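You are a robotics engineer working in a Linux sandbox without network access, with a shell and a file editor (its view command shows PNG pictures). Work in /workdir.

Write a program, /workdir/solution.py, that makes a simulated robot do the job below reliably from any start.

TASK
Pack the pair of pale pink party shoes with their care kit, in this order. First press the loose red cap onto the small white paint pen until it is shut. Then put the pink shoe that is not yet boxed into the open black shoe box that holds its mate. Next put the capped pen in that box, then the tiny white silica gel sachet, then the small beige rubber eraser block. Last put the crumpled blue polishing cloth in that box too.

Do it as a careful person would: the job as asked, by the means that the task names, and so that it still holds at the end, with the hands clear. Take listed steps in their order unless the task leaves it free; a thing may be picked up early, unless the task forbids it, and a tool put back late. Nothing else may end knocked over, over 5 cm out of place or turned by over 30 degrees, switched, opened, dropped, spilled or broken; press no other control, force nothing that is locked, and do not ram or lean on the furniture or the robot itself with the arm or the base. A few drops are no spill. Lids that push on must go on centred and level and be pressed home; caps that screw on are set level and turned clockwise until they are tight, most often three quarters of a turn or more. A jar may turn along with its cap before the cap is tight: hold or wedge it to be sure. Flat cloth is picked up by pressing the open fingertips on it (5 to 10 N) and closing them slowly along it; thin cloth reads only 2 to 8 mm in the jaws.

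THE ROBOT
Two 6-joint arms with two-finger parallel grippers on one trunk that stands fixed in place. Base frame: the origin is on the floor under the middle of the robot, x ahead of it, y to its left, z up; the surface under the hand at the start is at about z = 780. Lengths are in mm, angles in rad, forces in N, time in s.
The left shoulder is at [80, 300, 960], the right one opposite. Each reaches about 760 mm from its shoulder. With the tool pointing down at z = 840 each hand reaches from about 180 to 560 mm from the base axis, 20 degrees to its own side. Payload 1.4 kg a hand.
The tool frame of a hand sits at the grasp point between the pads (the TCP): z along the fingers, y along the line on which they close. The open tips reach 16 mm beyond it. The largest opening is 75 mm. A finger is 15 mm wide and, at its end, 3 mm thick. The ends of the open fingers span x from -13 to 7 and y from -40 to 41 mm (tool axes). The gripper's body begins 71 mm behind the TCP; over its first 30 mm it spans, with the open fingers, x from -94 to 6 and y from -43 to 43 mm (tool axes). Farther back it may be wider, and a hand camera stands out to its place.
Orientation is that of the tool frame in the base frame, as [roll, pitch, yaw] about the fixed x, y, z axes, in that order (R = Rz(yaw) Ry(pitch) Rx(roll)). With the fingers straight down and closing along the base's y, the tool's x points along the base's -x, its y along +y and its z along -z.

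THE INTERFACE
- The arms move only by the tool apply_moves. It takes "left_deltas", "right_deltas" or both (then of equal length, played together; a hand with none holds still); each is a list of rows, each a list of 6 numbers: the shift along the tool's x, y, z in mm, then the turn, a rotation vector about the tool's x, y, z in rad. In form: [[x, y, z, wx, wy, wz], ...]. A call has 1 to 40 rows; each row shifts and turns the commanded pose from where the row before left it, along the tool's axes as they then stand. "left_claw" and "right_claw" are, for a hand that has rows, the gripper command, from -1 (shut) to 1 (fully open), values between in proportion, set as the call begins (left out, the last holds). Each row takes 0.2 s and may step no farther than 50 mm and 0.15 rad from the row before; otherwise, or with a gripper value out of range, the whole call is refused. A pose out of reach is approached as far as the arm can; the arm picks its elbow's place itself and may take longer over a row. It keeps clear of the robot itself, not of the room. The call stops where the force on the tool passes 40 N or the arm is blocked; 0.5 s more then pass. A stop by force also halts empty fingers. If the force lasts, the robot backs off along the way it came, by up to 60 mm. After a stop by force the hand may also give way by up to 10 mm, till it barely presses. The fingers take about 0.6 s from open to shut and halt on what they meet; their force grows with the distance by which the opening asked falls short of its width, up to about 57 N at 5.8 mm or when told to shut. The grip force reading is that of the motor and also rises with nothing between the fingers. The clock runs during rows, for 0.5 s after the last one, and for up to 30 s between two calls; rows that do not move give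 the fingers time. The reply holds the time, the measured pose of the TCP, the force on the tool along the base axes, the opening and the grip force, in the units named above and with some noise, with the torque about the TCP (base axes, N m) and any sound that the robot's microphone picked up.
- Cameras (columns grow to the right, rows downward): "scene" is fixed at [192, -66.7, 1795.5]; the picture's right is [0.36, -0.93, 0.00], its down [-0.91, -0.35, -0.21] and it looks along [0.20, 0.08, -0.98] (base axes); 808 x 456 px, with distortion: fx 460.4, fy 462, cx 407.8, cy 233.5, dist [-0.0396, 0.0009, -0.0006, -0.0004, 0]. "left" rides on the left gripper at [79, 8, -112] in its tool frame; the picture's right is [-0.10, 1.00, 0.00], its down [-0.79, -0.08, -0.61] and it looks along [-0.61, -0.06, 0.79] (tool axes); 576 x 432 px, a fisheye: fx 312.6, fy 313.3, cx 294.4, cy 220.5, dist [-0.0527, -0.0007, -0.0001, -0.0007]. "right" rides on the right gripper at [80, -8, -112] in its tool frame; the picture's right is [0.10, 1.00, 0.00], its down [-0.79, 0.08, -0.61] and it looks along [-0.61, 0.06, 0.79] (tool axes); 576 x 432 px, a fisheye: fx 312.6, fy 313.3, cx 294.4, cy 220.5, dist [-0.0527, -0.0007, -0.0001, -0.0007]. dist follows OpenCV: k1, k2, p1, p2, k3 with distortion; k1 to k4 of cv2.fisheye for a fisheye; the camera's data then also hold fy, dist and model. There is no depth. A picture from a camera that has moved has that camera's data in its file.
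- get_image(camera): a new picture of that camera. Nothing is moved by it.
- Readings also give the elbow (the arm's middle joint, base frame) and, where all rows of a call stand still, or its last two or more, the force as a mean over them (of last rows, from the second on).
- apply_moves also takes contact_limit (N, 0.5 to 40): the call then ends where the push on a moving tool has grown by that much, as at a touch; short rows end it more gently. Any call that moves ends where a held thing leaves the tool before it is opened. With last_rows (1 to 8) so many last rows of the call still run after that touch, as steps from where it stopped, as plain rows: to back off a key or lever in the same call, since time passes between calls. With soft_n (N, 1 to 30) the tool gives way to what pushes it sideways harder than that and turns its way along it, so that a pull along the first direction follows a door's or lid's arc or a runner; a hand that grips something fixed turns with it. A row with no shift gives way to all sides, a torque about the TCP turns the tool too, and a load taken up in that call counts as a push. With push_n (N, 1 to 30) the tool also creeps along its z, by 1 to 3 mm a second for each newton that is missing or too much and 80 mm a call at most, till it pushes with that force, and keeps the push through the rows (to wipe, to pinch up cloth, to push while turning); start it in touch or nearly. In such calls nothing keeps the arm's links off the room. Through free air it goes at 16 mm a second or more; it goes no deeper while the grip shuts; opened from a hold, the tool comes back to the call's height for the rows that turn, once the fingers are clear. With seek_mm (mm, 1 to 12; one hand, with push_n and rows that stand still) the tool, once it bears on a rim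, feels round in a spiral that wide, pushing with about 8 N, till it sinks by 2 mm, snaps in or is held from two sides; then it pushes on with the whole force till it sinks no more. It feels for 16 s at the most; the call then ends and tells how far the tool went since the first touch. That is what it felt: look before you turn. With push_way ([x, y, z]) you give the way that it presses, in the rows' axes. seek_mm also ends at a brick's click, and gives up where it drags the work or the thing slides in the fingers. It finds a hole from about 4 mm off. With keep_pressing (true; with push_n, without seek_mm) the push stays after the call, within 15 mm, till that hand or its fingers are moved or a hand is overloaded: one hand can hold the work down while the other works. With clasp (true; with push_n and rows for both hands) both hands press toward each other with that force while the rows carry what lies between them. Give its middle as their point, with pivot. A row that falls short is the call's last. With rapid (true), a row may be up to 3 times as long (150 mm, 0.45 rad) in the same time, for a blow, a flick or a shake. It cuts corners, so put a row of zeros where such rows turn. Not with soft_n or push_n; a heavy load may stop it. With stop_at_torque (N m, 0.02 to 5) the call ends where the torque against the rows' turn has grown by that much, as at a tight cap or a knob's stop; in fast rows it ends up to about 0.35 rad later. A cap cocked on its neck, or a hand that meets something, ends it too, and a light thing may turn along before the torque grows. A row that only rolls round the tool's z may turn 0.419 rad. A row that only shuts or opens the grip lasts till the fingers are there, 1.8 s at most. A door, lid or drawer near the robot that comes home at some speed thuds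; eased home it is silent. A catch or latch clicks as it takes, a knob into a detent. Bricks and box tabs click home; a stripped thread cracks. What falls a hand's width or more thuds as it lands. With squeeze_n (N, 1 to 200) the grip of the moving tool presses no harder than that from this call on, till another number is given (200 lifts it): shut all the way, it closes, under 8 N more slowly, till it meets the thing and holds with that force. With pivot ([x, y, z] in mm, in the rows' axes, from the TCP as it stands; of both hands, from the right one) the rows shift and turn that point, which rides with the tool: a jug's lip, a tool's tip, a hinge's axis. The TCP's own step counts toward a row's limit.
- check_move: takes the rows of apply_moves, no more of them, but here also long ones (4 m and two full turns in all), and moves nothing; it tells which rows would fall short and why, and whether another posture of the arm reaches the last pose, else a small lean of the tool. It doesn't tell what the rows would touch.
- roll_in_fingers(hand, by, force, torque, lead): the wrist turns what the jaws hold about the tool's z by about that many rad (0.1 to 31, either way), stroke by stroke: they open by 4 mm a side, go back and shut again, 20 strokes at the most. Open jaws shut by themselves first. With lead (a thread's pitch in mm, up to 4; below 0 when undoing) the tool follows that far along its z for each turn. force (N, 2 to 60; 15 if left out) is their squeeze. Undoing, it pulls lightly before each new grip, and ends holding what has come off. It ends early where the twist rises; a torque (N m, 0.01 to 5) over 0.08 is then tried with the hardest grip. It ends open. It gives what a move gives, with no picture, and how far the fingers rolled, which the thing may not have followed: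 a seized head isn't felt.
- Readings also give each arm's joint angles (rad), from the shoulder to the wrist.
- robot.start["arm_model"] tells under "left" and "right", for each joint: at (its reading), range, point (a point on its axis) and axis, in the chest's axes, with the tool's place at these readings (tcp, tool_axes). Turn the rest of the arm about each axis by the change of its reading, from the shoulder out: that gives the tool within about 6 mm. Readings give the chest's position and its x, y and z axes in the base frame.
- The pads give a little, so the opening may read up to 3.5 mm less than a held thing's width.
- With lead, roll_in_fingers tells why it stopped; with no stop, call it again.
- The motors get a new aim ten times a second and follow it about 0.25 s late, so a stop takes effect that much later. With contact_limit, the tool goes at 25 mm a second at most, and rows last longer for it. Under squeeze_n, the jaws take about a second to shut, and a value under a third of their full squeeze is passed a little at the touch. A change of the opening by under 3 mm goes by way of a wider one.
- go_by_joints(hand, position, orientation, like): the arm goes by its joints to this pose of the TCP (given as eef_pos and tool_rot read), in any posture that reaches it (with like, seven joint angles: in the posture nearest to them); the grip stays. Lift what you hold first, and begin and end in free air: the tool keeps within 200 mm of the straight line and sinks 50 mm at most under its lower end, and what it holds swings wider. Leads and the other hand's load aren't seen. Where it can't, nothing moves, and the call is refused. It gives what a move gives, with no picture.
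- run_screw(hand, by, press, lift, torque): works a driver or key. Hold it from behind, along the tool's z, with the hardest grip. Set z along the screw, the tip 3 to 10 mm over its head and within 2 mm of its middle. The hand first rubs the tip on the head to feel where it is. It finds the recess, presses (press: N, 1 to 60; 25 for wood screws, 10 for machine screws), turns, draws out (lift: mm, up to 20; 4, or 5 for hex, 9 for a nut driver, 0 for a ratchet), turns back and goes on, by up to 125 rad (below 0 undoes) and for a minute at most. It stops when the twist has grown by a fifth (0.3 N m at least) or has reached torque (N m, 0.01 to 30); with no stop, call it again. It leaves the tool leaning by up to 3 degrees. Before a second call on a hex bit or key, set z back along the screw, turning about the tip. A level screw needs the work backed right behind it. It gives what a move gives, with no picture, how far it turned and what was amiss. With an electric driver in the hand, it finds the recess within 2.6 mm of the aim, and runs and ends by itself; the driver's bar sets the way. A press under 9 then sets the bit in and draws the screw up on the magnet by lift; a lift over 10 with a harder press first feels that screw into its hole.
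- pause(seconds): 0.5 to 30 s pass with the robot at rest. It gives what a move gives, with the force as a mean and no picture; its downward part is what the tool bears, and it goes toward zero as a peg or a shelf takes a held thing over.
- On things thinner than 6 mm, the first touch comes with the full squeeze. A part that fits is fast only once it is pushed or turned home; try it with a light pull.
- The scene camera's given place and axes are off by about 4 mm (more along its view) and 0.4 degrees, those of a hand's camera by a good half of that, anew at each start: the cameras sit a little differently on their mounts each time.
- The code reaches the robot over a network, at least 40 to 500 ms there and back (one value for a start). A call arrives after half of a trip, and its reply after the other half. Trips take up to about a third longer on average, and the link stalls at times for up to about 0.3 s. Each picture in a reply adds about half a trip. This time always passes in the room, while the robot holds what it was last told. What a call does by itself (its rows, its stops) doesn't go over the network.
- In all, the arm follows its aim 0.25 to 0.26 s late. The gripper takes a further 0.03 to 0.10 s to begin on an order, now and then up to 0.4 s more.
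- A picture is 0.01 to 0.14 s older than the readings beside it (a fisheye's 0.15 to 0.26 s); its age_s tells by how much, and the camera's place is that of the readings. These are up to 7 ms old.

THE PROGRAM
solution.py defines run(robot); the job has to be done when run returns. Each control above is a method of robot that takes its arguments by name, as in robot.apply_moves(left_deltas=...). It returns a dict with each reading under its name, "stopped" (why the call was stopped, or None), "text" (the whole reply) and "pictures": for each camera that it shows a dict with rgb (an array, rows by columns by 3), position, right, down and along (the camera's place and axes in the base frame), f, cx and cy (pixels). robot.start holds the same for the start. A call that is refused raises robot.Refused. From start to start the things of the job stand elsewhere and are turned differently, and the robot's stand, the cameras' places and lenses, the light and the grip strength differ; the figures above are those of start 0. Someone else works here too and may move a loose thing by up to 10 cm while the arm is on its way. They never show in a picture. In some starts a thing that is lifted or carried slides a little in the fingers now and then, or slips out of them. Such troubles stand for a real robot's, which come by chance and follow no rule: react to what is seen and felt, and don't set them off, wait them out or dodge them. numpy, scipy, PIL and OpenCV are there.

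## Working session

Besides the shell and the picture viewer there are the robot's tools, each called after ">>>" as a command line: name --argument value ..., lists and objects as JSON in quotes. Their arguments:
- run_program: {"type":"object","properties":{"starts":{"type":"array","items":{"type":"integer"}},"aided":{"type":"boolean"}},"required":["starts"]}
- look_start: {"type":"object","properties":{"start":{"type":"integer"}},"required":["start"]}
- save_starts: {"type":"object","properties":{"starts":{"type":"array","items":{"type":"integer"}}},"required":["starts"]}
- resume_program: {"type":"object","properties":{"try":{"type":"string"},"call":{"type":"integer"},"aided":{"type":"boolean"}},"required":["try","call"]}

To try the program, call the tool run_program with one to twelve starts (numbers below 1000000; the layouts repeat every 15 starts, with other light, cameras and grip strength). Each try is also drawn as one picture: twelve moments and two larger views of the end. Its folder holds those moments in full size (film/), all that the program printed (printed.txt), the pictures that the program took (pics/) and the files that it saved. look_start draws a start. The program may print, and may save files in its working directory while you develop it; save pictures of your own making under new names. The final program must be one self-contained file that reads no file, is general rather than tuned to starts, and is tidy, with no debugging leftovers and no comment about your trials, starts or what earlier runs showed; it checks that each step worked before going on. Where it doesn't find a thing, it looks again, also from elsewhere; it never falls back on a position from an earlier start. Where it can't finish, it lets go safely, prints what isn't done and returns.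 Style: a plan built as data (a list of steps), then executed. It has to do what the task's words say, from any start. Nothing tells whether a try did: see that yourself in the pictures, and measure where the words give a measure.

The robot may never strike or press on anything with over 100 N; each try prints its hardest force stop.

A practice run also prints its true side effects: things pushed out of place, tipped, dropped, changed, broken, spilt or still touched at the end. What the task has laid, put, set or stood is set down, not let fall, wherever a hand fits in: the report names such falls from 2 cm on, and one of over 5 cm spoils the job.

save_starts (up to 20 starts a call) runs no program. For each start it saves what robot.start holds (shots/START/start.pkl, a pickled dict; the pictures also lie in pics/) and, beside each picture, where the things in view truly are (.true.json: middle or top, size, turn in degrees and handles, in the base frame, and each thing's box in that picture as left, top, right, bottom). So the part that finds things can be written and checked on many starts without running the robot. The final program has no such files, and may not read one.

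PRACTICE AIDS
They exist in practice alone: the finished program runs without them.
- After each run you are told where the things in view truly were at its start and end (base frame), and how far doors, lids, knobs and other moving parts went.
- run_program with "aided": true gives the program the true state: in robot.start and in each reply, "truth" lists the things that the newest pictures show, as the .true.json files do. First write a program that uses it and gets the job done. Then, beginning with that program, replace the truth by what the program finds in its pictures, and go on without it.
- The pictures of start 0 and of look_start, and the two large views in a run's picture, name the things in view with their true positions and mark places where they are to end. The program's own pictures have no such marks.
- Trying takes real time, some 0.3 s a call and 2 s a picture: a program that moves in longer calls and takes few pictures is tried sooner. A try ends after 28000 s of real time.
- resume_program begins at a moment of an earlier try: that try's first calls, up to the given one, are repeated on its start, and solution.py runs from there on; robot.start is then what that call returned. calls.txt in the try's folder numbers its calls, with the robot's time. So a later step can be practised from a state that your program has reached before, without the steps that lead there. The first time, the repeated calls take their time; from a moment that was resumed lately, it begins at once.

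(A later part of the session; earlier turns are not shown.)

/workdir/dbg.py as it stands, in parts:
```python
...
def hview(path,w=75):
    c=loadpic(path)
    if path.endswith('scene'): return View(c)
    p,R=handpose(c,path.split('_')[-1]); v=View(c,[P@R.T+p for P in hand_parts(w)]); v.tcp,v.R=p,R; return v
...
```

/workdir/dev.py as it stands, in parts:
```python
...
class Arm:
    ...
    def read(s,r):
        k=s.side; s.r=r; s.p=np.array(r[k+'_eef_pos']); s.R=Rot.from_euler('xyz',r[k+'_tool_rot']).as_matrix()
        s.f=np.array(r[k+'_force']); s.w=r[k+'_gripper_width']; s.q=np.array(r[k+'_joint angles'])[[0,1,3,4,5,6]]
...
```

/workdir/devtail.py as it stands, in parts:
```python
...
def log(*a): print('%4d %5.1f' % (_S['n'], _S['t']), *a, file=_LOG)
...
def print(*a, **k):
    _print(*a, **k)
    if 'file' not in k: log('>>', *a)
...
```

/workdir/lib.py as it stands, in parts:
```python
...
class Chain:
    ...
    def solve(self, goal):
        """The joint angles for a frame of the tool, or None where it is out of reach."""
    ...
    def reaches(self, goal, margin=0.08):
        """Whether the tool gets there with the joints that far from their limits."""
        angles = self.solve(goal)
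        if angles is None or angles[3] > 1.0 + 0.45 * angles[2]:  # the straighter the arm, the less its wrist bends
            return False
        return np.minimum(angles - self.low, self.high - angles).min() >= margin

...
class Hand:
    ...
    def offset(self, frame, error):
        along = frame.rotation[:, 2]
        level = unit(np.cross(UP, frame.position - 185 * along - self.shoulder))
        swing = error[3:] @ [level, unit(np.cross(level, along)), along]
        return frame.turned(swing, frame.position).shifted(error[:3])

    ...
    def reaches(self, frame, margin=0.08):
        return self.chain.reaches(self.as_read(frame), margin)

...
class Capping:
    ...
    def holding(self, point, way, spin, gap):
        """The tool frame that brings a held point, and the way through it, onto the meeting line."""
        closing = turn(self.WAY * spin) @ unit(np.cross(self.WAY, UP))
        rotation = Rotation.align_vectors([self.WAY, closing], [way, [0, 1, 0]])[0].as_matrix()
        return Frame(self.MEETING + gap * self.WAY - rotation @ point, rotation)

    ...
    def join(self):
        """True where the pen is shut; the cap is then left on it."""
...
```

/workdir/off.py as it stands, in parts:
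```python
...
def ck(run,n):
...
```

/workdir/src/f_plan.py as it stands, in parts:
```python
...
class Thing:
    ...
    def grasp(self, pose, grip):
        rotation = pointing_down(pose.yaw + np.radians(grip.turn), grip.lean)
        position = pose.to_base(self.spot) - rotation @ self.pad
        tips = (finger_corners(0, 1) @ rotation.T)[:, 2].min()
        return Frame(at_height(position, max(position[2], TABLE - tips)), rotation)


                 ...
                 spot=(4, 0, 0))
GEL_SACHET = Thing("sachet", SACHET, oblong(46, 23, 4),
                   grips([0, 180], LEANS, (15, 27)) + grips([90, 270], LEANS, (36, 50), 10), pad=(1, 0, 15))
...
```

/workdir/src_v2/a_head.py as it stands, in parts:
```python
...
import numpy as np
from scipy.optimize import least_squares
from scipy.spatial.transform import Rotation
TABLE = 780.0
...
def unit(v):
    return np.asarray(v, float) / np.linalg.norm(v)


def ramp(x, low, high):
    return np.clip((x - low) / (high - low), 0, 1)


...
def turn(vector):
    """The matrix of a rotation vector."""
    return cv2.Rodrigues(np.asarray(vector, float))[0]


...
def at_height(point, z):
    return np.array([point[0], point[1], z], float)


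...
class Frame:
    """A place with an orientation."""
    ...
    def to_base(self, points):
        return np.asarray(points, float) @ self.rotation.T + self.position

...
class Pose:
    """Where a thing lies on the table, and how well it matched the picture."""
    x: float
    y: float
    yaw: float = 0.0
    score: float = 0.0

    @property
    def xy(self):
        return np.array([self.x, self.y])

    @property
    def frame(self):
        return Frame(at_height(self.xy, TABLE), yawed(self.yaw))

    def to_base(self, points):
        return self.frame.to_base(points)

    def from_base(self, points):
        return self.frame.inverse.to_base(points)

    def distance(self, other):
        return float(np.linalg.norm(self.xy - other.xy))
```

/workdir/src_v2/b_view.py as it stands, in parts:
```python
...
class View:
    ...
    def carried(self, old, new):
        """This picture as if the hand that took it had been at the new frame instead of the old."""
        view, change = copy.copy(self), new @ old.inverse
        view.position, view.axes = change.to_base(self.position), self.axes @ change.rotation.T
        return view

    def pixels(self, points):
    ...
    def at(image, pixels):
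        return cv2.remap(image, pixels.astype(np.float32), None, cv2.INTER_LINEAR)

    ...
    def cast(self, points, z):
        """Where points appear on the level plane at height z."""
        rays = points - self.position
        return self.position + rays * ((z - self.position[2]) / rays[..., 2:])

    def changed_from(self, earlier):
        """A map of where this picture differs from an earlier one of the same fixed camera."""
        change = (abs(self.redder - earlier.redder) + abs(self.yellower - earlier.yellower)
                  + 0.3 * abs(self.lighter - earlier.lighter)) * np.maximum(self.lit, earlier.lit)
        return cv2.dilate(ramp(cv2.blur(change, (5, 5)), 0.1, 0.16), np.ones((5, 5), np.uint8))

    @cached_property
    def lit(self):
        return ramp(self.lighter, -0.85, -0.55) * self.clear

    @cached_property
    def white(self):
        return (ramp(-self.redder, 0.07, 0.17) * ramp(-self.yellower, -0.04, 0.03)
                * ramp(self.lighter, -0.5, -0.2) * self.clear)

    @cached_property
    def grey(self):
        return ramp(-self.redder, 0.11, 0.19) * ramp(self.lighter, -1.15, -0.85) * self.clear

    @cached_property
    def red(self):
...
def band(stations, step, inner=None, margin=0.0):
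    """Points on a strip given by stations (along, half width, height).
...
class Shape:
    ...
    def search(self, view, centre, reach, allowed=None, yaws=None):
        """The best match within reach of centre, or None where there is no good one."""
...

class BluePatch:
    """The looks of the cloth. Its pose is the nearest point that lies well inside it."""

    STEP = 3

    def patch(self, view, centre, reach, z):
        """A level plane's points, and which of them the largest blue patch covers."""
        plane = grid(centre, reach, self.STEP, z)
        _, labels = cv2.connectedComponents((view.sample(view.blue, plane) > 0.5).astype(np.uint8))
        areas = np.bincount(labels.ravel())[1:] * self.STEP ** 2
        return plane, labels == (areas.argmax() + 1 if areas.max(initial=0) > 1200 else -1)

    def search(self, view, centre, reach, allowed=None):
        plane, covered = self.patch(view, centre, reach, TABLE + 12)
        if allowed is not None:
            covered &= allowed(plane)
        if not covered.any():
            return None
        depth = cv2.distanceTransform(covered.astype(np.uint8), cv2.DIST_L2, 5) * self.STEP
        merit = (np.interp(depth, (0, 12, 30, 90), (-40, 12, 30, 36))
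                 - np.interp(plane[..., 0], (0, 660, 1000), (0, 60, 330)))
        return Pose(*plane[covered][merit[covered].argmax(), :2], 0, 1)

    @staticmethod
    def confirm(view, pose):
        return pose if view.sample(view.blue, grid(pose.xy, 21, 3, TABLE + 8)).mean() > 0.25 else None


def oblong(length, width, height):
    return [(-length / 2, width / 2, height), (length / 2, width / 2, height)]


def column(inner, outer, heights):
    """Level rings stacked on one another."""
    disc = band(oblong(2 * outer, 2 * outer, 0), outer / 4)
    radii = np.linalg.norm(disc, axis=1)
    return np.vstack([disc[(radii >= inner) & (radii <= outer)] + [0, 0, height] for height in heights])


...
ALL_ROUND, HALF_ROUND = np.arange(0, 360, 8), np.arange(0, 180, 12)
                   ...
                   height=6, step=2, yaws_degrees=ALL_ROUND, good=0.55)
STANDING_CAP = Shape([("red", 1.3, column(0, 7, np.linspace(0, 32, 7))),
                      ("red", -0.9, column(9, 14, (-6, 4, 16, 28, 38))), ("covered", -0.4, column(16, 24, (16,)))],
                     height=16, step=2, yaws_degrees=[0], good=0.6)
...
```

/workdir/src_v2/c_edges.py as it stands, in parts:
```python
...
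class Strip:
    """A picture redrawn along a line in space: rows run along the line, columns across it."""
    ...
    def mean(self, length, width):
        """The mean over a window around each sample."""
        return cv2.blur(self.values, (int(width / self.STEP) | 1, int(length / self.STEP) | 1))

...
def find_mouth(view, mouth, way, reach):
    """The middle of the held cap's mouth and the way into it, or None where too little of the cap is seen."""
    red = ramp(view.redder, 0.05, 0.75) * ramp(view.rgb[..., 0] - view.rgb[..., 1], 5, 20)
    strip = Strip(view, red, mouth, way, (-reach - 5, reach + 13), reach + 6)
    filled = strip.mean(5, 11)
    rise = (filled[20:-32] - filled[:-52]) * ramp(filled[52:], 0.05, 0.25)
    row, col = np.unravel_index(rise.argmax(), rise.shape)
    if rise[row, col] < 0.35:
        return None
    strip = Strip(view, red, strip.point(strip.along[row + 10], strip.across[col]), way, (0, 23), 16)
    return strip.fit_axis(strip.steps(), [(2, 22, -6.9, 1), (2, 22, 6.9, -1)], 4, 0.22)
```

View /workdir/view/a.png

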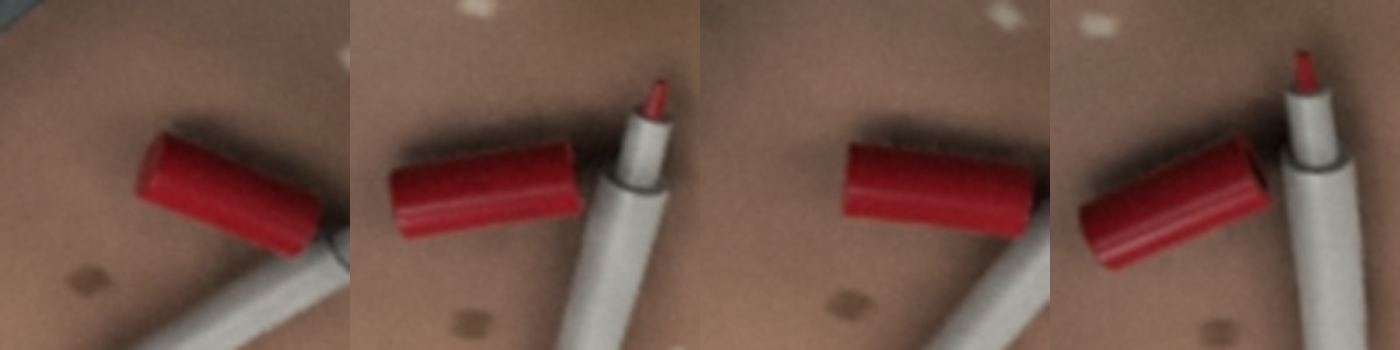

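```bash
cd /workdir && python3 - <<'E'
def sub(f,a,b,n=1):
    s=open(f).read(); assert s.count(a)==n,(f,a,s.count(a)); open(f,'w').write(s.replace(a,b))
sub('src/a_head.py','from scipy.optimize import least_squares','from scipy.optimize import least_squares, minimize')
sub('src/a_head.py','''    score: float = 0.0

''','''    score: float = 0.0
    rise: float = 0.0  # how far above the table it seems to be to the hand that saw it

''')
sub('src/a_head.py','at_height(self.xy, TABLE), yawed','at_height(self.xy, TABLE + self.rise), yawed')
sub('src/f_plan.py','max(position[2], TABLE - tips)','max(position[2], TABLE + pose.rise - tips)')
sub('src/b_view.py','''    @cached_property
    def blue(self):''','''    @cached_property
    def reddish(self):
        """Unlike red, this falls to a half at the true edge of a red thing."""
        return ramp(self.redder, 0.05, 0.75) * ramp(self.rgb[..., 0] - self.rgb[..., 1], 5, 20)

    @cached_property
    def blue(self):''')
sub('src/c_edges.py','''    red = ramp(view.redder, 0.05, 0.75) * ramp(view.rgb[..., 0] - view.rgb[..., 1], 5, 20)
    strip = Strip(view, red, mouth''','''    strip = Strip(view, view.reddish, mouth''')
sub('src/c_edges.py','Strip(view, red, strip.point','Strip(view, view.reddish, strip.point')
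sub('src/b_view.py','''class BluePatch:''','''class RedCylinder(Shape):
    """The looks of the cap. From near by, its outline tells its distance too."""

    def __init__(self, ends, *parts, **options):
        super().__init__(*parts, **options)
        axis = unit(np.subtract(*ends))
        ring = [turn(axis * angle) @ [0, 6.9, 0] for angle in np.arange(0, 2 * np.pi, 0.16)]
        self.rims = np.vstack([np.add(end, ring) for end in ends])

    def outline_score(self, view, red, pose):
        """How much redder the picture is just inside the outline than just outside it."""
        hull = cv2.convexHull(view.pixels(pose.to_base(self.rims)).astype(np.float32))[:, 0]
        hull = np.vstack([hull, hull[:1]])
        run = np.r_[0, np.linalg.norm(np.diff(hull, axis=0), axis=1).cumsum()]
        points = np.stack([np.interp(np.linspace(0, run[-1], 81)[:-1], run, values) for values in hull.T], -1)
        outward = (np.roll(points, -1, 0) - np.roll(points, 1, 0))[:, ::-1] * [1, -1]
        outward *= 1.5 / np.linalg.norm(outward, axis=1, keepdims=True)
        return float((view.at(red, (points - outward)[None]) - view.at(red, (points + outward)[None])).mean())

    def confirm(self, view, pose):
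        rough = super().confirm(view, pose)
        if rough is None:
            return None
        red, turning = cv2.GaussianBlur(view.reddish, (0, 0), 0.8), 0.05 * (len(self.yaws) > 1)

        def posed(values):
            return Pose(*values[:2], rough.yaw + turning * values[3], rise=values[2])

        fits = []
        for rise in (-12, -4, 4, 12, 20):
            start = np.r_[view.cast(at_height(rough.xy, self.z), self.z + rise)[:2], rise, 0]
            fits.append(minimize(lambda values: -self.outline_score(view, red, posed(values)), start, method="Nelder-Mead",
                                 options=dict(xatol=0.1, fatol=1e-4, initial_simplex=start + 1.5 * np.eye(5, 4, -1))))
        best = min(fits, key=lambda fit: fit.fun)
        pose = posed(best.x)
        pose.score = -best.fun
        return pose


class BluePatch:''')
s=open('src/b_view.py').read()
a=s.index("STANDING_CAP = "); b=s.index("SACHET = ")
s=s[:a]+'''STANDING_CAP = RedCylinder([(0, 0, 0), (0, 0, 32)],
                           [("red", 1.3, column(0, 7, np.linspace(0, 32, 7))),
                            ("red", -0.9, column(9, 14, (-6, 4, 16, 28, 38))),
                            ("covered", -0.4, column(16, 24, (16,)))],
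                           height=16, step=2, yaws_degrees=[0], good=0.6)
LYING_CAP = RedCylinder([(16, 0, 6.9), (-16, 0, 6.9)],
                        [("red", 1, band(oblong(32, 14, 7), 2)), ("red", -0.9, band(oblong(32, 14, 7), 2, 2, 8)),
                         ("covered", -0.2, band(oblong(32, 14, 7), 3, 6, 15))],
                        height=7, step=2, yaws_degrees=HALF_ROUND, good=0.35)
'''+s[b:]
open('src/b_view.py','w').write(s)
E
./build.sh; cat > t17.py <<'E'
import glob,re,time
from off import *; from dbg import hview,show
f=lambda p: '   -   ' if p is None else '%.2f/%3.0f'%(p.score,p.rise)
def both(v,pose):
    t=time.time(); a=STANDING_CAP.confirm(v,pose); t=time.time()-t
    l=LYING_CAP.search(v,pose.xy,24); return f(a),f(l and LYING_CAP.confirm(v,l))
rows=[]
for lf in sorted(glob.glob('runs/02[12]_*/log.txt')):
    run=lf.split('/')[1]; L=open(lf).read().split('\n')
    cal=[l for l in L if 'calibrate r True' in l][0]; err=np.array(re.findall(r'-?\d+\.\d*',cal.split('] [',1)[1]),float); err[3:]=np.radians(err[3:])
    h=ck(run,7).right; C=[l for l in L if ' confirm ' in l]; out=[]
    for p in sorted(glob.glob(f'runs/{run}/pics/*_right.png'))[1:8 if '39' in run else 6]:
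        v=hview(p[:-4]); F=Frame(v.tcp,v.R)
        if v.tcp[2]>915 or len(out)==(6 if '39' in run else 2): continue
        v=v.carried(F,h.offset(F,err)); xy=re.findall(r'\((\d+) (\d+) ',C[len(out)])[-1]
        out.append(both(v,Pose(*map(float,xy))))
    print(run[9:],' | '.join(' '.join(o) for o in out))
E
python3 t17.py; cat > t18.py <<'E'
from off import *
job=ck('022_start39',7); print(job.left.chain.low,job.left.chain.high)
c=object.__new__(Capping)
for M in ([330,155,912],[400,155,960],[440,130,970],[420,100,980],[400,60,1000],[450,60,1000]):
    c.MEETING=np.array(M,float)
    for spin in (-97,-80,-115):
        l=c.holding(np.array([46,0,9.8]),np.array([1.,0,0]),c.PEN_SPIN,0); r=[c.holding(np.array([23,0,9.]),np.array([-1.,0,0]),np.radians(spin),g) for g in (-22,90)]
        ql=job.left.chain.solve(l); qr=[job.right.chain.solve(x) for x in r]
        print(M,spin,'L',job.left.reaches(l),None if ql is None else ql.round(2).tolist(),'R',[job.right.reaches(x) for x in r],None if qr[0] is None else qr[0].round(2).tolist(),'wrist',(r[0].position-185*r[0].rotation[:,2]).round())
E
python3 t18.py
```

```text
22 0.73/  1 0.66/  3 | 0.74/  3 0.58/ 19
23 0.69/ -5 0.62/-11 | 0.71/ -2 0.58/ 13
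24 0.70/  7 0.62/ 17 | 0.69/ 10 0.52/ 26
25 0.70/  5 0.64/ 11 | 0.70/  7 0.53/ 22
26 0.72/ -5 0.64/ -7 | 0.74/ -2 0.58/ 14
27 0.74/  3 0.67/  9 | 0.73/  5 0.54/ 21
28 0.72/ -3 0.67/  6 | 0.73/  0 0.57/ 14
29 0.74/  2 0.67/  5 | 0.75/  4 0.58/ 20
30 0.68/  4 0.61/  9 | 0.68/  6 0.54/ 22
31 0.70/ -4 0.62/ -6 | 0.70/ -1 0.56/ 16
32 0.76/  3 0.68/  8 | 0.74/  4 0.48/ 13
36 0.74/  4 0.65/  6 | 0.71/  6 0.54/ 21
33 0.74/ -1 0.66/ -2 | 0.75/  1 0.57/ 18
34 0.69/  2 0.64/ 11 | 0.70/  6 0.53/ 22
35 0.75/  4 0.67/  7 | 0.74/  5 0.55/ 22
37 0.73/ -2 0.67/  3 | 0.73/  1 0.58/ 18
38 0.72/ -5 0.64/ -8 | 0.73/ -2 0.58/ 13
39 0.73/  4 0.66/ 12 | 0.73/  7 0.48/ 16 |    -    0.74/  7 |    -    0.72/  7 |    -    0.75/  8 |    -    0.73/  3
40 0.72/  5 0.64/  9 | 0.72/  7 0.54/ 23
41 0.70/ -4 0.61/-10 | 0.73/ -2 0.57/ 14
42 0.69/  1 0.63/  6 | 0.69/  5 0.53/ 21
43 0.70/  3 0.64/  9 | 0.70/  7 0.53/ 23
44 0.73/  2 0.63/  0 | 0.74/  3 0.57/ 18
47 0.74/  3 0.66/  9 | 0.73/  5 0.49/ 12
[-2.6 -1.5  0.3 -1.5  0.  -2.1] [3.  2.1 3.1 1.5 3.1 2.1]
[330, 155, 912] -97 L True [-0.11, 0.33, 2.08, 0.99, 0.96, 1.34] R [np.True_, np.True_] [1.35, 0.7, 1.82, -0.35, 2.97, 1.51] wrist [137. 168. 932.]
[330, 155, 912] -80 L True [-0.11, 0.33, 2.08, 0.99, 0.96, 1.34] R [False, False] None wrist [139. 134. 886.]
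[330, 155, 912] -115 L True [-0.11, 0.33, 2.08, 0.99, 0.96, 1.34] R [False, False] None wrist [154. 203. 978.]
[400, 155, 960] -97 L True [-0.09, 0.48, 1.64, 1.26, 0.95, 1.36] R [np.True_, np.True_] [1.2, 0.66, 1.74, -0.5, 2.83, 1.24] wrist [207. 168. 980.]
[400, 155, 960] -80 L True [-0.09, 0.48, 1.64, 1.26, 0.95, 1.36] R [np.True_, np.True_] [1.18, 0.81, 1.93, -1.45, 2.62, 0.67] wrist [209. 134. 934.]
[400, 155, 960] -115 L True [-0.09, 0.48, 1.64, 1.26, 0.95, 1.36] R [False, np.True_] None wrist [ 224.  203. 1026.]
[440, 130, 970] -97 L True [-0.02, 0.61, 1.4, 1.32, 0.94, 1.45] R [np.True_, np.True_] [1.1, 0.63, 1.78, -0.58, 2.74, 1.15] wrist [247. 143. 990.]
[440, 130, 970] -80 L True [-0.02, 0.61, 1.4, 1.32, 0.94, 1.45] R [np.True_, np.True_] [1.07, 0.75, 1.96, -1.38, 2.52, 0.72] wrist [249. 109. 944.]
[440, 130, 970] -115 L True [-0.02, 0.61, 1.4, 1.32, 0.94, 1.45] R [np.True_, np.True_] [1.1, 0.78, 1.14, 0.73, 2.75, 1.92] wrist [ 264.  178. 1036.]
[420, 100, 980] -97 L True [0.06, 0.51, 1.51, 1.25, 0.93, 1.54] R [np.True_, np.True_] [1.11, 0.49, 1.95, -0.62, 2.75, 1.16] wrist [ 227.  113. 1000.]
[420, 100, 980] -80 L True [0.06, 0.51, 1.51, 1.25, 0.93, 1.54] R [np.True_, np.True_] [1.07, 0.64, 2.14, -1.45, 2.53, 0.72] wrist [229.  79. 954.]
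[420, 100, 980] -115 L True [0.06, 0.51, 1.51, 1.25, 0.93, 1.54] R [np.True_, np.True_] [1.11, 0.62, 1.36, 0.69, 2.75, 1.95] wrist [ 244.  148. 1046.]
[400, 60, 1000] -97 L True [0.17, 0.41, 1.58, 1.2, 0.92, 1.68] R [np.True_, np.True_] [1.11, 0.31, 2.13, -0.61, 2.75, 1.16] wrist [ 207.   73. 1020.]
[400, 60, 1000] -80 L True [0.17, 0.41, 1.58, 1.2, 0.92, 1.68] R [np.False_, np.True_] [1.07, 0.46, 2.34, -1.47, 2.52, 0.72] wrist [209.  39. 974.]
[400, 60, 1000] -115 L True [0.17, 0.41, 1.58, 1.2, 0.92, 1.68] R [np.True_, np.True_] [1.11, 0.43, 1.58, 0.67, 2.75, 1.95] wrist [ 224.  108. 1066.]
[450, 60, 1000] -97 L True [0.15, 0.61, 1.26, 1.33, 0.92, 1.66] R [np.True_, np.True_] [1.0, 0.39, 2.03, -0.65, 2.64, 1.1] wrist [ 257.   73. 1020.]
[450, 60, 1000] -80 L True [0.15, 0.61, 1.26, 1.33, 0.92, 1.66] R [np.True_, np.True_] [0.95, 0.52, 2.22, -1.38, 2.41, 0.76] wrist [259.  39. 974.]
[450, 60, 1000] -115 L True [0.15, 0.61, 1.26, 1.33, 0.92, 1.66] R [np.True_, np.True_] [1.01, 0.48, 1.53, 0.46, 2.7, 1.73] wrist [ 274.  108. 1066.]
```

```bash
cd /workdir; ls; wc -l src/*.py; cat build.sh mk.sh
```

```text
__pycache__
boxes.py
build.sh
dbg.py
dev.py
devtail.py
geo.py
kin.py
lg.sh
lib.py
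mk.sh
mock.py
mont.py
off.py
pics
runs
shots
sm.py
solution.py
src
src_v1
src_v2
start0
t1.py
t10.py
t11.py
t12.py
t13.py
t14.py
t15.py
t16.py
t17.py
t18.py
t2.py
t3.py
t4.py
t5.py
t6.py
t7.py
t8.py
t9.py
t_scene.py
tg.py
tg2.py
view
vis.py
  130 src/a_head.py
  326 src/b_view.py
   93 src/c_edges.py
   88 src/d_arm.py
  194 src/e_hand.py
  158 src/f_plan.py
  152 src/g_cap.py
  309 src/h_job.py
 1450 total
#!/bin/bash
cd /workdir; cat src/[a-z]_*.py > lib.py
#!/bin/bash
cd /workdir; ./build.sh; cat lib.py devtail.py > solution.py; [ -n "$1" ] && echo "$1" >> solution.py; python3 -m py_compile solution.py
```

```bash
cd /workdir; cat src/a_head.py src/b_view.py
```

```text
"""Cap the paint pen, then pack the loose shoe and its care kit into the open shoe box.

Lengths are in mm, angles in rad unless a name says degrees, all in the base frame.
The scene camera tells roughly where a thing is. Each hand then closes in on it with its own
camera, since the fingers lie some millimetres and degrees from where they are read.
"""
import contextlib
import copy
import heapq
from dataclasses import dataclass
from functools import cached_property
from itertools import product

import cv2
import numpy as np
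from scipy.optimize import least_squares, minimize
from scipy.spatial.transform import Rotation

TABLE = 780.0
BOX_FLOOR, BOX_RIM = 783.0, 864.0
BOX_INNER = np.array([139.5, 83.0])  # half length, half width
BOX_WALL = 4.0
TIP = 16.0  # how far the fingertips reach beyond the grasp point
CAMERA = np.array([80.0, 0.0, -112.0])  # about where a hand's camera rides, in the tool frame
UP = np.array([0.0, 0.0, 1.0])
DOWN = np.diag([-1.0, 1.0, -1.0])  # fingers down, camera toward the robot


class Trouble(Exception):
    """A step did not work out; it may be tried again."""


# ---------------------------------------------------------------- geometry

def unit(v):
    return np.asarray(v, float) / np.linalg.norm(v)


def ramp(x, low, high):
    return np.clip((x - low) / (high - low), 0, 1)


def wrap(angle):
    return (angle + np.pi) % (2 * np.pi) - np.pi


def turn(vector):
    """The matrix of a rotation vector."""
    return cv2.Rodrigues(np.asarray(vector, float))[0]


def turn_vector(matrix):
    return Rotation.from_matrix(matrix).as_rotvec()


def yawed(angle):
    return turn([0, 0, angle])


def pointing_down(yaw, lean_degrees=0.0, bank_degrees=0.0):
    """A tool orientation whose fingers lean away from its camera and bank about its x."""
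    return yawed(yaw) @ turn([0, -np.radians(lean_degrees), 0]) @ turn([np.radians(bank_degrees), 0, 0]) @ DOWN


def at_height(point, z):
    return np.array([point[0], point[1], z], float)


def block(xs, ys, zs):
    return np.array(list(product(xs, ys, zs)), float)


@dataclass(frozen=True)
class Frame:
    """A place with an orientation."""
    position: np.ndarray
    rotation: np.ndarray

    def __matmul__(self, other):
        return Frame(self.to_base(other.position), self.rotation @ other.rotation)

    @property
    def inverse(self):
        return Frame(-self.position @ self.rotation, self.rotation.T)

    def to_base(self, points):
        return np.asarray(points, float) @ self.rotation.T + self.position

    def shifted(self, by):
        return Frame(self.position + by, self.rotation)

    def turned(self, vector, pivot):
        change = turn(vector)
        return Frame(pivot + change @ (self.position - pivot), change @ self.rotation)


def straight(first, last, step=30.0):
    """The frames on a straight way, without the first."""
    shift, swing = last.position - first.position, turn_vector(first.rotation.T @ last.rotation)
    count = int(max(np.linalg.norm(shift) / step, np.linalg.norm(swing) / 0.12)) + 1
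    return [Frame(first.position + shift * part, first.rotation @ turn(swing * part))
            for part in np.arange(1, count + 1) / count]


@dataclass
class Pose:
    """Where a thing lies on the table, and how well it matched the picture."""
    x: float
    y: float
    yaw: float = 0.0
    score: float = 0.0
    rise: float = 0.0  # how far above the table it seems to be to the hand that saw it

    @property
    def xy(self):
        return np.array([self.x, self.y])

    @property
    def frame(self):
        return Frame(at_height(self.xy, TABLE + self.rise), yawed(self.yaw))

    def to_base(self, points):
        return self.frame.to_base(points)

    def from_base(self, points):
        return self.frame.inverse.to_base(points)

    def distance(self, other):
        return float(np.linalg.norm(self.xy - other.xy))


# ---------------------------------------------------------------- pictures

class View:
    """A picture with its camera, and maps (0 to 1) of the colours that matter."""

    def __init__(self, picture, hidden=()):
        self.position = np.array(picture["position"], float)
        self.axes = np.array([picture["right"], picture["down"], picture["along"]], float)
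        self.focal = np.array([picture["f"], picture["fy"]])
        self.centre = np.array([picture["cx"], picture["cy"]])
        self.dist = np.array(picture["dist"], float)
        self.fisheye = picture["model"] == "fisheye"
        self.rgb = cv2.GaussianBlur(np.asarray(picture["rgb"], np.float32), (0, 0), 0.6)
        self.clear = np.ones(self.rgb.shape[:2], np.float32)
        for part in hidden:
            cv2.fillConvexPoly(self.clear, cv2.convexHull(self.pixels(part).astype(np.int32)), 0)
        # Colours are told against the table top's, which takes out the camera's cast and gain.
        log = np.log(self.rgb + 6)
        tone = np.dstack([log[..., 0] - log[..., 1], log[..., 1] - log[..., 2], log.mean(2)])
        like_table = cv2.inRange(tone, (0.12, 0.04, 4.3), (0.42, 0.42, 9.0)) > 0
        table = np.median(tone[like_table][::5], 0) if like_table.sum() > 500 else (0.25, 0.17, 4.9)
        self.redder, self.yellower, self.lighter = cv2.split((tone - table).astype(np.float32))

    def carried(self, old, new):
        """This picture as if the hand that took it had been at the new frame instead of the old."""
        view, change = copy.copy(self), new @ old.inverse
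        view.position, view.axes = change.to_base(self.position), self.axes @ change.rotation.T
        return view

    def pixels(self, points):
        q = (np.asarray(points, float) - self.position) @ self.axes.T
        k = self.dist
        if self.fisheye:
            radius = np.maximum(np.hypot(q[..., 0], q[..., 1]), 1e-9)
            angle = np.arctan2(radius, q[..., 2])
            bent = angle * np.polyval([k[3], k[2], k[1], k[0], 1], angle ** 2)
            xy = q[..., :2] * (bent / radius)[..., None]
        else:
            x, y = q[..., 0] / q[..., 2], q[..., 1] / q[..., 2]
            r2 = x * x + y * y
            gain = np.polyval([k[4], k[1], k[0], 1], r2)
            xy = np.stack([x * gain + 2 * k[2] * x * y + k[3] * (r2 + 2 * x * x),
                           y * gain + 2 * k[3] * x * y + k[2] * (r2 + 2 * y * y)], -1)
        return xy * self.focal + self.centre

    @staticmethod
    def at(image, pixels):
        return cv2.remap(image, pixels.astype(np.float32), None, cv2.INTER_LINEAR)

    def sample(self, image, points):
        """The image's values at a two-dimensional array of points."""
        return self.at(image, self.pixels(points))

    def cast(self, points, z):
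        """Where points appear on the level plane at height z."""
        rays = points - self.position
        return self.position + rays * ((z - self.position[2]) / rays[..., 2:])

    def changed_from(self, earlier):
        """A map of where this picture differs from an earlier one of the same fixed camera."""
        change = (abs(self.redder - earlier.redder) + abs(self.yellower - earlier.yellower)
                  + 0.3 * abs(self.lighter - earlier.lighter)) * np.maximum(self.lit, earlier.lit)
        return cv2.dilate(ramp(cv2.blur(change, (5, 5)), 0.1, 0.16), np.ones((5, 5), np.uint8))

    @cached_property
    def lit(self):
        return ramp(self.lighter, -0.85, -0.55) * self.clear

    @cached_property
    def white(self):
        return (ramp(-self.redder, 0.07, 0.17) * ramp(-self.yellower, -0.04, 0.03)
                * ramp(self.lighter, -0.5, -0.2) * self.clear)

    @cached_property
    def grey(self):
        return ramp(-self.redder, 0.11, 0.19) * ramp(self.lighter, -1.15, -0.85) * self.clear

    @cached_property
    def red(self):
        return ramp(self.redder, 0.15, 0.5) * ramp(self.rgb[..., 0] - self.rgb[..., 1], 10, 25) * self.clear

    @cached_property
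    def reddish(self):
        """Unlike red, this falls to a half at the true edge of a red thing."""
        return ramp(self.redder, 0.05, 0.75) * ramp(self.rgb[..., 0] - self.rgb[..., 1], 5, 20)

    @cached_property
    def blue(self):
        return (ramp(-self.redder, 0.35, 0.6) * ramp(-self.yellower, 0.3, 0.55)
                * ramp(self.rgb[..., 2] - self.rgb[..., 0], 15, 30) * self.clear)

    @cached_property
    def bluish(self):
        return ramp(-self.redder - self.yellower, 0.5, 0.65) * self.lit

    @cached_property
    def khaki(self):
        return ramp(-self.redder, 0.05, 0.13) * ramp(self.yellower - self.redder, 0.14, 0.22) * self.lit

    @cached_property
    def tan(self):
        return (ramp(self.yellower - 0.8 * self.redder, 0.04, 0.11) * ramp(self.redder, -0.19, -0.12)
                * ramp(-self.yellower, -0.6, -0.45) * self.lit)

    @cached_property
    def pink(self):
        return ramp(-self.yellower, 0.05, 0.11) * ramp(self.yellower, -0.45, -0.3) * self.lit

    @cached_property
    def covered(self):
        """All that is not the bare table top."""
        along, across = self.yellower + 0.4 * self.redder, self.redder - 0.25 * self.yellower
        return self.clear - ramp(-abs(along - 0.03), -0.2, -0.15) * ramp(-abs(across), -0.09, -0.06) * self.lit


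def grid(centre, reach, step, z):
    """A square of points on the level plane at height z."""
    ticks = np.arange(-reach, reach + 0.1, step)
    x, y = np.meshgrid(centre[0] + ticks, centre[1] + ticks, indexing="ij")
    return np.stack([x, y, np.full_like(x, z)], -1)


def band(stations, step, inner=None, margin=0.0):
    """Points on a strip given by stations (along, half width, height).

    With inner, only the border from that far outside the strip up to margin is given.
    """
    along, half, height = np.array(stations, float).T
    u, v = np.meshgrid(np.arange(along[0] - margin + step / 2, along[-1] + margin, step),
                       (np.arange(-200, 200) + 0.5) * step)
    outside = np.maximum(abs(v) - np.interp(u, along, half), np.maximum(along[0] - u, u - along[-1]))
    keep = outside <= 0 if inner is None else (outside > inner) & (outside <= margin)
    return np.stack([u[keep], v[keep], np.interp(u[keep], along, height)], -1)


class Shape:
    """A thing's looks, as parts (colour, weight, points in the thing's frame).

    A part counts with its weight times the share of its points in sight that have the colour.
    """

    def __init__(self, parts, height, step, yaws_degrees, good):
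        self.parts, self.z, self.step, self.good = parts, TABLE + height, step, good
        self.yaws = np.radians(yaws_degrees)
        self.radius = max(np.linalg.norm(points - [0, 0, height], axis=1).max() for _, _, points in parts)

    def scores(self, view, poses):
        x, y, yaw = np.asarray(poses, float).T[..., None]
        total = 0
        for colour, weight, points in self.parts:
            u, v, w = points.T
            placed = np.stack(np.broadcast_arrays(x + u * np.cos(yaw) - v * np.sin(yaw),
                                                  y + u * np.sin(yaw) + v * np.cos(yaw), TABLE + w), -1)
            uv = view.pixels(placed)
            in_sight = np.maximum(view.at(view.clear, uv).mean(1), 0.6)
            total = total + weight * view.at(getattr(view, colour), uv).mean(1) / in_sight
        return total

    def refine(self, view, pose):
        """Climb to the best match nearby, in ever finer steps."""
        moves = block(*[(0, -1, 1)] * 3) * [1, 1, 1.5 / self.radius if len(self.yaws) > 1 else 0]
        best, step, score = np.array([pose.x, pose.y, pose.yaw]), self.step, 0
        for _ in range(30):
            scores = self.scores(view, best + moves * step)
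            pick = scores.argmax()
            best, score = best + moves[pick] * step, scores[pick]
            if pick == 0:
                step /= 2
                if step < self.step / 10:
                    break
        return Pose(best[0], best[1], wrap(best[2]), float(score))

    def search(self, view, centre, reach, allowed=None, yaws=None):
        """The best match within reach of centre, or None where there is no good one."""
        slant = np.linalg.norm(view.position - at_height(centre, self.z)) / (view.position[2] - self.z)
        size = int(min(slant, 2.5) * self.radius / self.step) + 1
        plane = grid(centre, (int(reach / self.step) + size) * self.step, self.step, self.z)
        plans = {colour: view.sample(getattr(view, colour), plane) for colour, _, _ in self.parts}
        places = plane[size:-size, size:-size]
        barred = 0 if allowed is None else 9 * ~allowed(places)
        found = []
        for yaw in self.yaws if yaws is None else yaws:
            kernels = {colour: np.zeros((2 * size + 1,) * 2, np.float32) for colour in plans}
            for colour, weight, points in self.parts:
                seen = view.cast(Pose(*centre[:2], yaw).to_base(points), self.z)[:, :2] - centre[:2]
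                cells = np.clip(np.rint(seen / self.step).astype(int) + size, 0, 2 * size)
                np.add.at(kernels[colour], tuple(cells.T), weight / len(points))
            scores = sum(cv2.matchTemplate(plans[c], kernels[c], cv2.TM_CCORR) for c in plans) - barred
            found.append(Pose(*places.reshape(-1, 3)[scores.argmax(), :2], yaw, scores.max()))
        found.sort(key=lambda pose: -pose.score)
        found = [pose for pose in (self.refine(view, pose) for pose in found[:3])
                 if pose.score >= self.good and (allowed is None or allowed(grid(pose.xy, 0, 1, self.z)).all())]
        return max(found, key=lambda pose: pose.score, default=None)

    def confirm(self, view, pose):
        """The thing's pose as this picture shows it, or None where it is no longer about there."""
        turns = (-10, 0, 10) if len(self.yaws) > 1 else (0,)
        return self.search(view, pose.xy, 24, yaws=pose.yaw + np.radians(turns))


class RedCylinder(Shape):
    """The looks of the cap. From near by, its outline tells its distance too."""

    def __init__(self, ends, *parts, **options):
        super().__init__(*parts, **options)
        axis = unit(np.subtract(*ends))
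        ring = [turn(axis * angle) @ [0, 6.9, 0] for angle in np.arange(0, 2 * np.pi, 0.16)]
        self.rims = np.vstack([np.add(end, ring) for end in ends])

    def outline_score(self, view, red, pose):
        """How much redder the picture is just inside the outline than just outside it."""
        hull = cv2.convexHull(view.pixels(pose.to_base(self.rims)).astype(np.float32))[:, 0]
        hull = np.vstack([hull, hull[:1]])
        run = np.r_[0, np.linalg.norm(np.diff(hull, axis=0), axis=1).cumsum()]
        points = np.stack([np.interp(np.linspace(0, run[-1], 81)[:-1], run, values) for values in hull.T], -1)
        outward = (np.roll(points, -1, 0) - np.roll(points, 1, 0))[:, ::-1] * [1, -1]
        outward *= 1.5 / np.linalg.norm(outward, axis=1, keepdims=True)
        return float((view.at(red, (points - outward)[None]) - view.at(red, (points + outward)[None])).mean())

    def confirm(self, view, pose):
        rough = super().confirm(view, pose)
        if rough is None:
            return None
        red, turning = cv2.GaussianBlur(view.reddish, (0, 0), 0.8), 0.05 * (len(self.yaws) > 1)

        def posed(values):
            return Pose(*values[:2], rough.yaw + turning * values[3], rise=values[2])

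        fits = []
        for rise in (-12, -4, 4, 12, 20):
            start = np.r_[view.cast(at_height(rough.xy, self.z), self.z + rise)[:2], rise, 0]
            fits.append(minimize(lambda values: -self.outline_score(view, red, posed(values)), start, method="Nelder-Mead",
                                 options=dict(xatol=0.1, fatol=1e-4, initial_simplex=start + 1.5 * np.eye(5, 4, -1))))
        best = min(fits, key=lambda fit: fit.fun)
        pose = posed(best.x)
        pose.score = -best.fun
        return pose


class BluePatch:
    """The looks of the cloth. Its pose is the nearest point that lies well inside it."""

    STEP = 3

    def patch(self, view, centre, reach, z):
        """A level plane's points, and which of them the largest blue patch covers."""
        plane = grid(centre, reach, self.STEP, z)
        _, labels = cv2.connectedComponents((view.sample(view.blue, plane) > 0.5).astype(np.uint8))
        areas = np.bincount(labels.ravel())[1:] * self.STEP ** 2
        return plane, labels == (areas.argmax() + 1 if areas.max(initial=0) > 1200 else -1)

    def search(self, view, centre, reach, allowed=None):
        plane, covered = self.patch(view, centre, reach, TABLE + 12)
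        if allowed is not None:
            covered &= allowed(plane)
        if not covered.any():
            return None
        depth = cv2.distanceTransform(covered.astype(np.uint8), cv2.DIST_L2, 5) * self.STEP
        merit = (np.interp(depth, (0, 12, 30, 90), (-40, 12, 30, 36))
                 - np.interp(plane[..., 0], (0, 660, 1000), (0, 60, 330)))
        return Pose(*plane[covered][merit[covered].argmax(), :2], 0, 1)

    @staticmethod
    def confirm(view, pose):
        return pose if view.sample(view.blue, grid(pose.xy, 21, 3, TABLE + 8)).mean() > 0.25 else None


def oblong(length, width, height):
    return [(-length / 2, width / 2, height), (length / 2, width / 2, height)]


def column(inner, outer, heights):
    """Level rings stacked on one another."""
    disc = band(oblong(2 * outer, 2 * outer, 0), outer / 4)
    radii = np.linalg.norm(disc, axis=1)
    return np.vstack([disc[(radii >= inner) & (radii <= outer)] + [0, 0, height] for height in heights])


def ahead_of(along, points):
    return points[points[:, 0] > along]


PEN_BODY = [(-45.5, 6.2, 6.2), (24.5, 6.2, 6.2)]
PEN_NECK = [(24.5, 3.5, 6.2), (39, 3.5, 6.2)]
PEN_NIB = [(39, 1.3, 6.2), (46, 1.3, 6.2)]
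PEN_CAP = [(24.5, 6.9, 6.9), (56.5, 6.9, 6.9)]
INSOLE = [(-110, 17, 62), (-98, 23, 61), (-72, 25, 55), (-38, 22, 37), (-18, 25, 25), (4, 31, 14), (25, 22, 10)]
VAMP = [(42, 32, 28), (85, 20, 20), (122, 3, 12)]
RIM = oblong(*2 * (BOX_INNER + BOX_WALL), BOX_RIM - TABLE)
ALL_ROUND, HALF_ROUND = np.arange(0, 360, 8), np.arange(0, 180, 12)

PEN = Shape([("white", 0.85, band(PEN_BODY, 2)), ("white", 0.12, band(PEN_NECK, 2)),
             ("red", 0.06, band(PEN_NIB, 1)), ("white", -0.7, band(PEN_BODY + PEN_NECK, 2, 0, 7)),
             ("covered", -0.4, band(PEN_BODY, 3, 4, 12))],
            height=6, step=2, yaws_degrees=ALL_ROUND, good=0.5)
CAPPED_PEN = Shape([("white", 0.65, band(PEN_BODY, 2)), ("red", 0.45, band(PEN_CAP, 2)),
                    ("white", -0.5, band(PEN_BODY + PEN_CAP, 2, 0, 7)),
                    ("covered", -0.4, band(PEN_BODY + PEN_CAP, 3, 4, 12))],
                   height=6, step=2, yaws_degrees=ALL_ROUND, good=0.55)
STANDING_CAP = RedCylinder([(0, 0, 0), (0, 0, 32)],
                           [("red", 1.3, column(0, 7, np.linspace(0, 32, 7))),
                            ("red", -0.9, column(9, 14, (-6, 4, 16, 28, 38))),
                            ("covered", -0.4, column(16, 24, (16,)))],
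                           height=16, step=2, yaws_degrees=[0], good=0.6)
LYING_CAP = RedCylinder([(16, 0, 6.9), (-16, 0, 6.9)],
                        [("red", 1, band(oblong(32, 14, 7), 2)), ("red", -0.9, band(oblong(32, 14, 7), 2, 2, 8)),
                         ("covered", -0.2, band(oblong(32, 14, 7), 3, 6, 15))],
                        height=7, step=2, yaws_degrees=HALF_ROUND, good=0.35)
SACHET = Shape([("white", 0.8, band(oblong(46, 23, 3), 2)), ("bluish", 0.6, band(oblong(46, 23, 3), 2)),
                ("white", -0.7, band(oblong(46, 23, 3), 2, 0, 8)), ("covered", -0.4, band(oblong(46, 23, 3), 3, 3, 15))],
               height=3, step=2, yaws_degrees=HALF_ROUND, good=0.58)
ERASER = Shape([("khaki", 1, band(oblong(56, 40, 12), 3)), ("khaki", -0.9, band(oblong(56, 40, 12), 3, 0, 9))],
               height=12, step=3, yaws_degrees=HALF_ROUND, good=0.5)
SHOE = Shape([("tan", 0.65, band(INSOLE, 4)), ("tan", -0.6, ahead_of(-85, band(INSOLE, 4, 0, 12))),
              ("pink", 0.35, band(VAMP, 4)), ("pink", -0.3, ahead_of(50, band(VAMP, 4, 2, 14))),
              ("tan", -0.3, band(VAMP, 8))],
             height=35, step=5, yaws_degrees=ALL_ROUND, good=0.35)
BOXED_SHOE = Shape([("tan", 0.75, band(INSOLE, 4)), ("tan", -0.6, ahead_of(-85, band(INSOLE, 4, 0, 12))),
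                    ("tan", -0.4, band(VAMP, 6)), ("grey", -0.25, band(VAMP, 6)),
                    ("grey", 0.25, ahead_of(50, band(VAMP, 4, 2, 14)))],
                   height=35, step=5, yaws_degrees=ALL_ROUND, good=0.3)
CLOTH = BluePatch()
BOX = Shape([("grey", 1, band(RIM, 4, -12, 0)), ("grey", -0.8, band(RIM, 4, 0, 12)), ("grey", 0.3, band(RIM, 16))],
            height=BOX_RIM - TABLE, step=5, yaws_degrees=np.arange(-40, 41, 4), good=0.6)
```

```bash
cd /workdir; cat src/c_edges.py
```

```text
def rim_samples():
    """Points along the outer edge of the box's rim, and the outward direction at each."""
    half, points, outward = BOX_INNER + BOX_WALL, [], []
    for axis, sign in product((0, 1), (1, -1)):
        normal, along = sign * np.eye(3)[axis], np.eye(3)[1 - axis]
        for step in np.arange(8 - half[1 - axis], half[1 - axis] - 7, 8):
            points.append(normal * half[axis] + along * step + (BOX_RIM - TABLE) * UP)
            outward.append(normal)
    return np.array(points), np.array(outward)


def find_rim(view, box, reach):
    """Rim points whose edge is seen within reach of them, with its pixels and its normals there."""
    points, outward = rim_samples()
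    points, outward = box.to_base(points), outward @ yawed(box.yaw).T
    steps = np.arange(-reach - 6, reach + 6.1, 0.5)
    lines = points[:, None] + steps[:, None] * outward[:, None]
    falling = np.r_[np.ones(12), 0, -np.ones(12)][None] / 12
    edge = (cv2.filter2D(view.sample(view.grey, lines), -1, falling)
            - 3 * cv2.blur(1 - view.sample(view.clear, lines), (25, 1)) - 0.003 * abs(steps))[:, 12:-12]
    seen = edge.max(1) > 0.45
    found = lines[seen, edge[seen].argmax(1) + 12]
    pixels = view.pixels(found)
    normals = (view.pixels(found + np.cross(outward[seen], UP)) - pixels)[:, ::-1] * [1, -1]
    return points[seen], pixels, normals / np.linalg.norm(normals, axis=1, keepdims=True)


class Strip:
    """A picture redrawn along a line in space: rows run along the line, columns across it."""

    STEP = 0.25

    def __init__(self, view, image, origin, way, span, half_width):
        self.origin, self.way = origin, way
        self.side = unit(np.cross(way, origin - view.position))
        self.along = np.arange(span[0], span[1] + 0.01, self.STEP)
        self.across = np.arange(-half_width, half_width + 0.01, self.STEP)
        self.values = view.sample(image, origin + self.along[:, None, None] * way + self.across[:, None] * self.side)

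    def point(self, along, across):
        return self.origin + along * self.way + across * self.side

    def mean(self, length, width):
        """The mean over a window around each sample."""
        return cv2.blur(self.values, (int(width / self.STEP) | 1, int(length / self.STEP) | 1))

    def steps(self):
        """How fast the values rise across the line."""
        return cv2.Sobel(self.values, cv2.CV_32F, 1, 0) / 2

    def fit_axis(self, strength, edges, slack, slant):
        """The axis whose edges (from, to, offset, weight) are the strongest, as a point and a direction."""
        offsets, slopes = np.arange(-slack, slack + 0.01, 0.1), np.arange(-slant, slant, 0.005)
        total = np.zeros((len(slopes), len(offsets)))
        for first, last, offset, weight in edges:
            for row in np.nonzero((self.along >= first) & (self.along <= last))[0][::2]:
                total += weight * np.interp(offsets + offset + slopes[:, None] * self.along[row],
                                            self.across, strength[row])
        slope, offset = np.unravel_index(total.argmax(), total.shape)
        return self.point(0, offsets[offset]), unit(self.way + slopes[slope] * self.side)


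def find_nib(view, tip, way, reach):
    """The tip of the held pen's red nib and the way that the pen points, or None where the nib is not seen."""
    strip = Strip(view, view.red, tip - 3.5 * way, way, (-reach - 4, reach + 4), reach + 4)
    neck = Strip(view, view.grey, tip - 3.5 * way, way, (-reach - 16, reach - 8), reach + 4)
    merit = (1.4 * strip.mean(6, 2) - 1.9 * strip.mean(7.5, 8)) * ramp(neck.mean(8, 3), 0.1, 0.5)
    row, col = np.unravel_index(merit.argmax(), merit.shape)
    if merit[row, col] < 0.15:
        return None
    rows, cols = slice(max(row - 18, 0), row + 19), slice(max(col - 10, 0), col + 11)
    weights = strip.values[rows, cols] * (strip.values[rows, cols] > 0.25 * strip.values[rows, cols].max())
    middle = strip.point(np.average(strip.along[rows], weights=weights.sum(1)),
                         np.average(strip.across[cols], weights=weights.sum(0)))
    strip = Strip(view, np.log(view.rgb + 10), middle, way, (-51, 0), 20)
    edges = [(first, last, sign * radius, 1) for first, last, radius in ((-50, -20, 6.2), (-14, -5, 3.5))
             for sign in (1, -1)]
    middle, way = strip.fit_axis(np.minimum(np.linalg.norm(strip.steps(), axis=2), 0.5), edges, 1, 0.2)
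    return middle + 3.5 * way, way


def find_mouth(view, mouth, way, reach):
    """The middle of the held cap's mouth and the way into it, or None where too little of the cap is seen."""
    strip = Strip(view, view.reddish, mouth, way, (-reach - 5, reach + 13), reach + 6)
    filled = strip.mean(5, 11)
    rise = (filled[20:-32] - filled[:-52]) * ramp(filled[52:], 0.05, 0.25)
    row, col = np.unravel_index(rise.argmax(), rise.shape)
    if rise[row, col] < 0.35:
        return None
    strip = Strip(view, view.reddish, strip.point(strip.along[row + 10], strip.across[col]), way, (0, 23), 16)
    return strip.fit_axis(strip.steps(), [(2, 22, -6.9, 1), (2, 22, 6.9, -1)], 4, 0.22)
```

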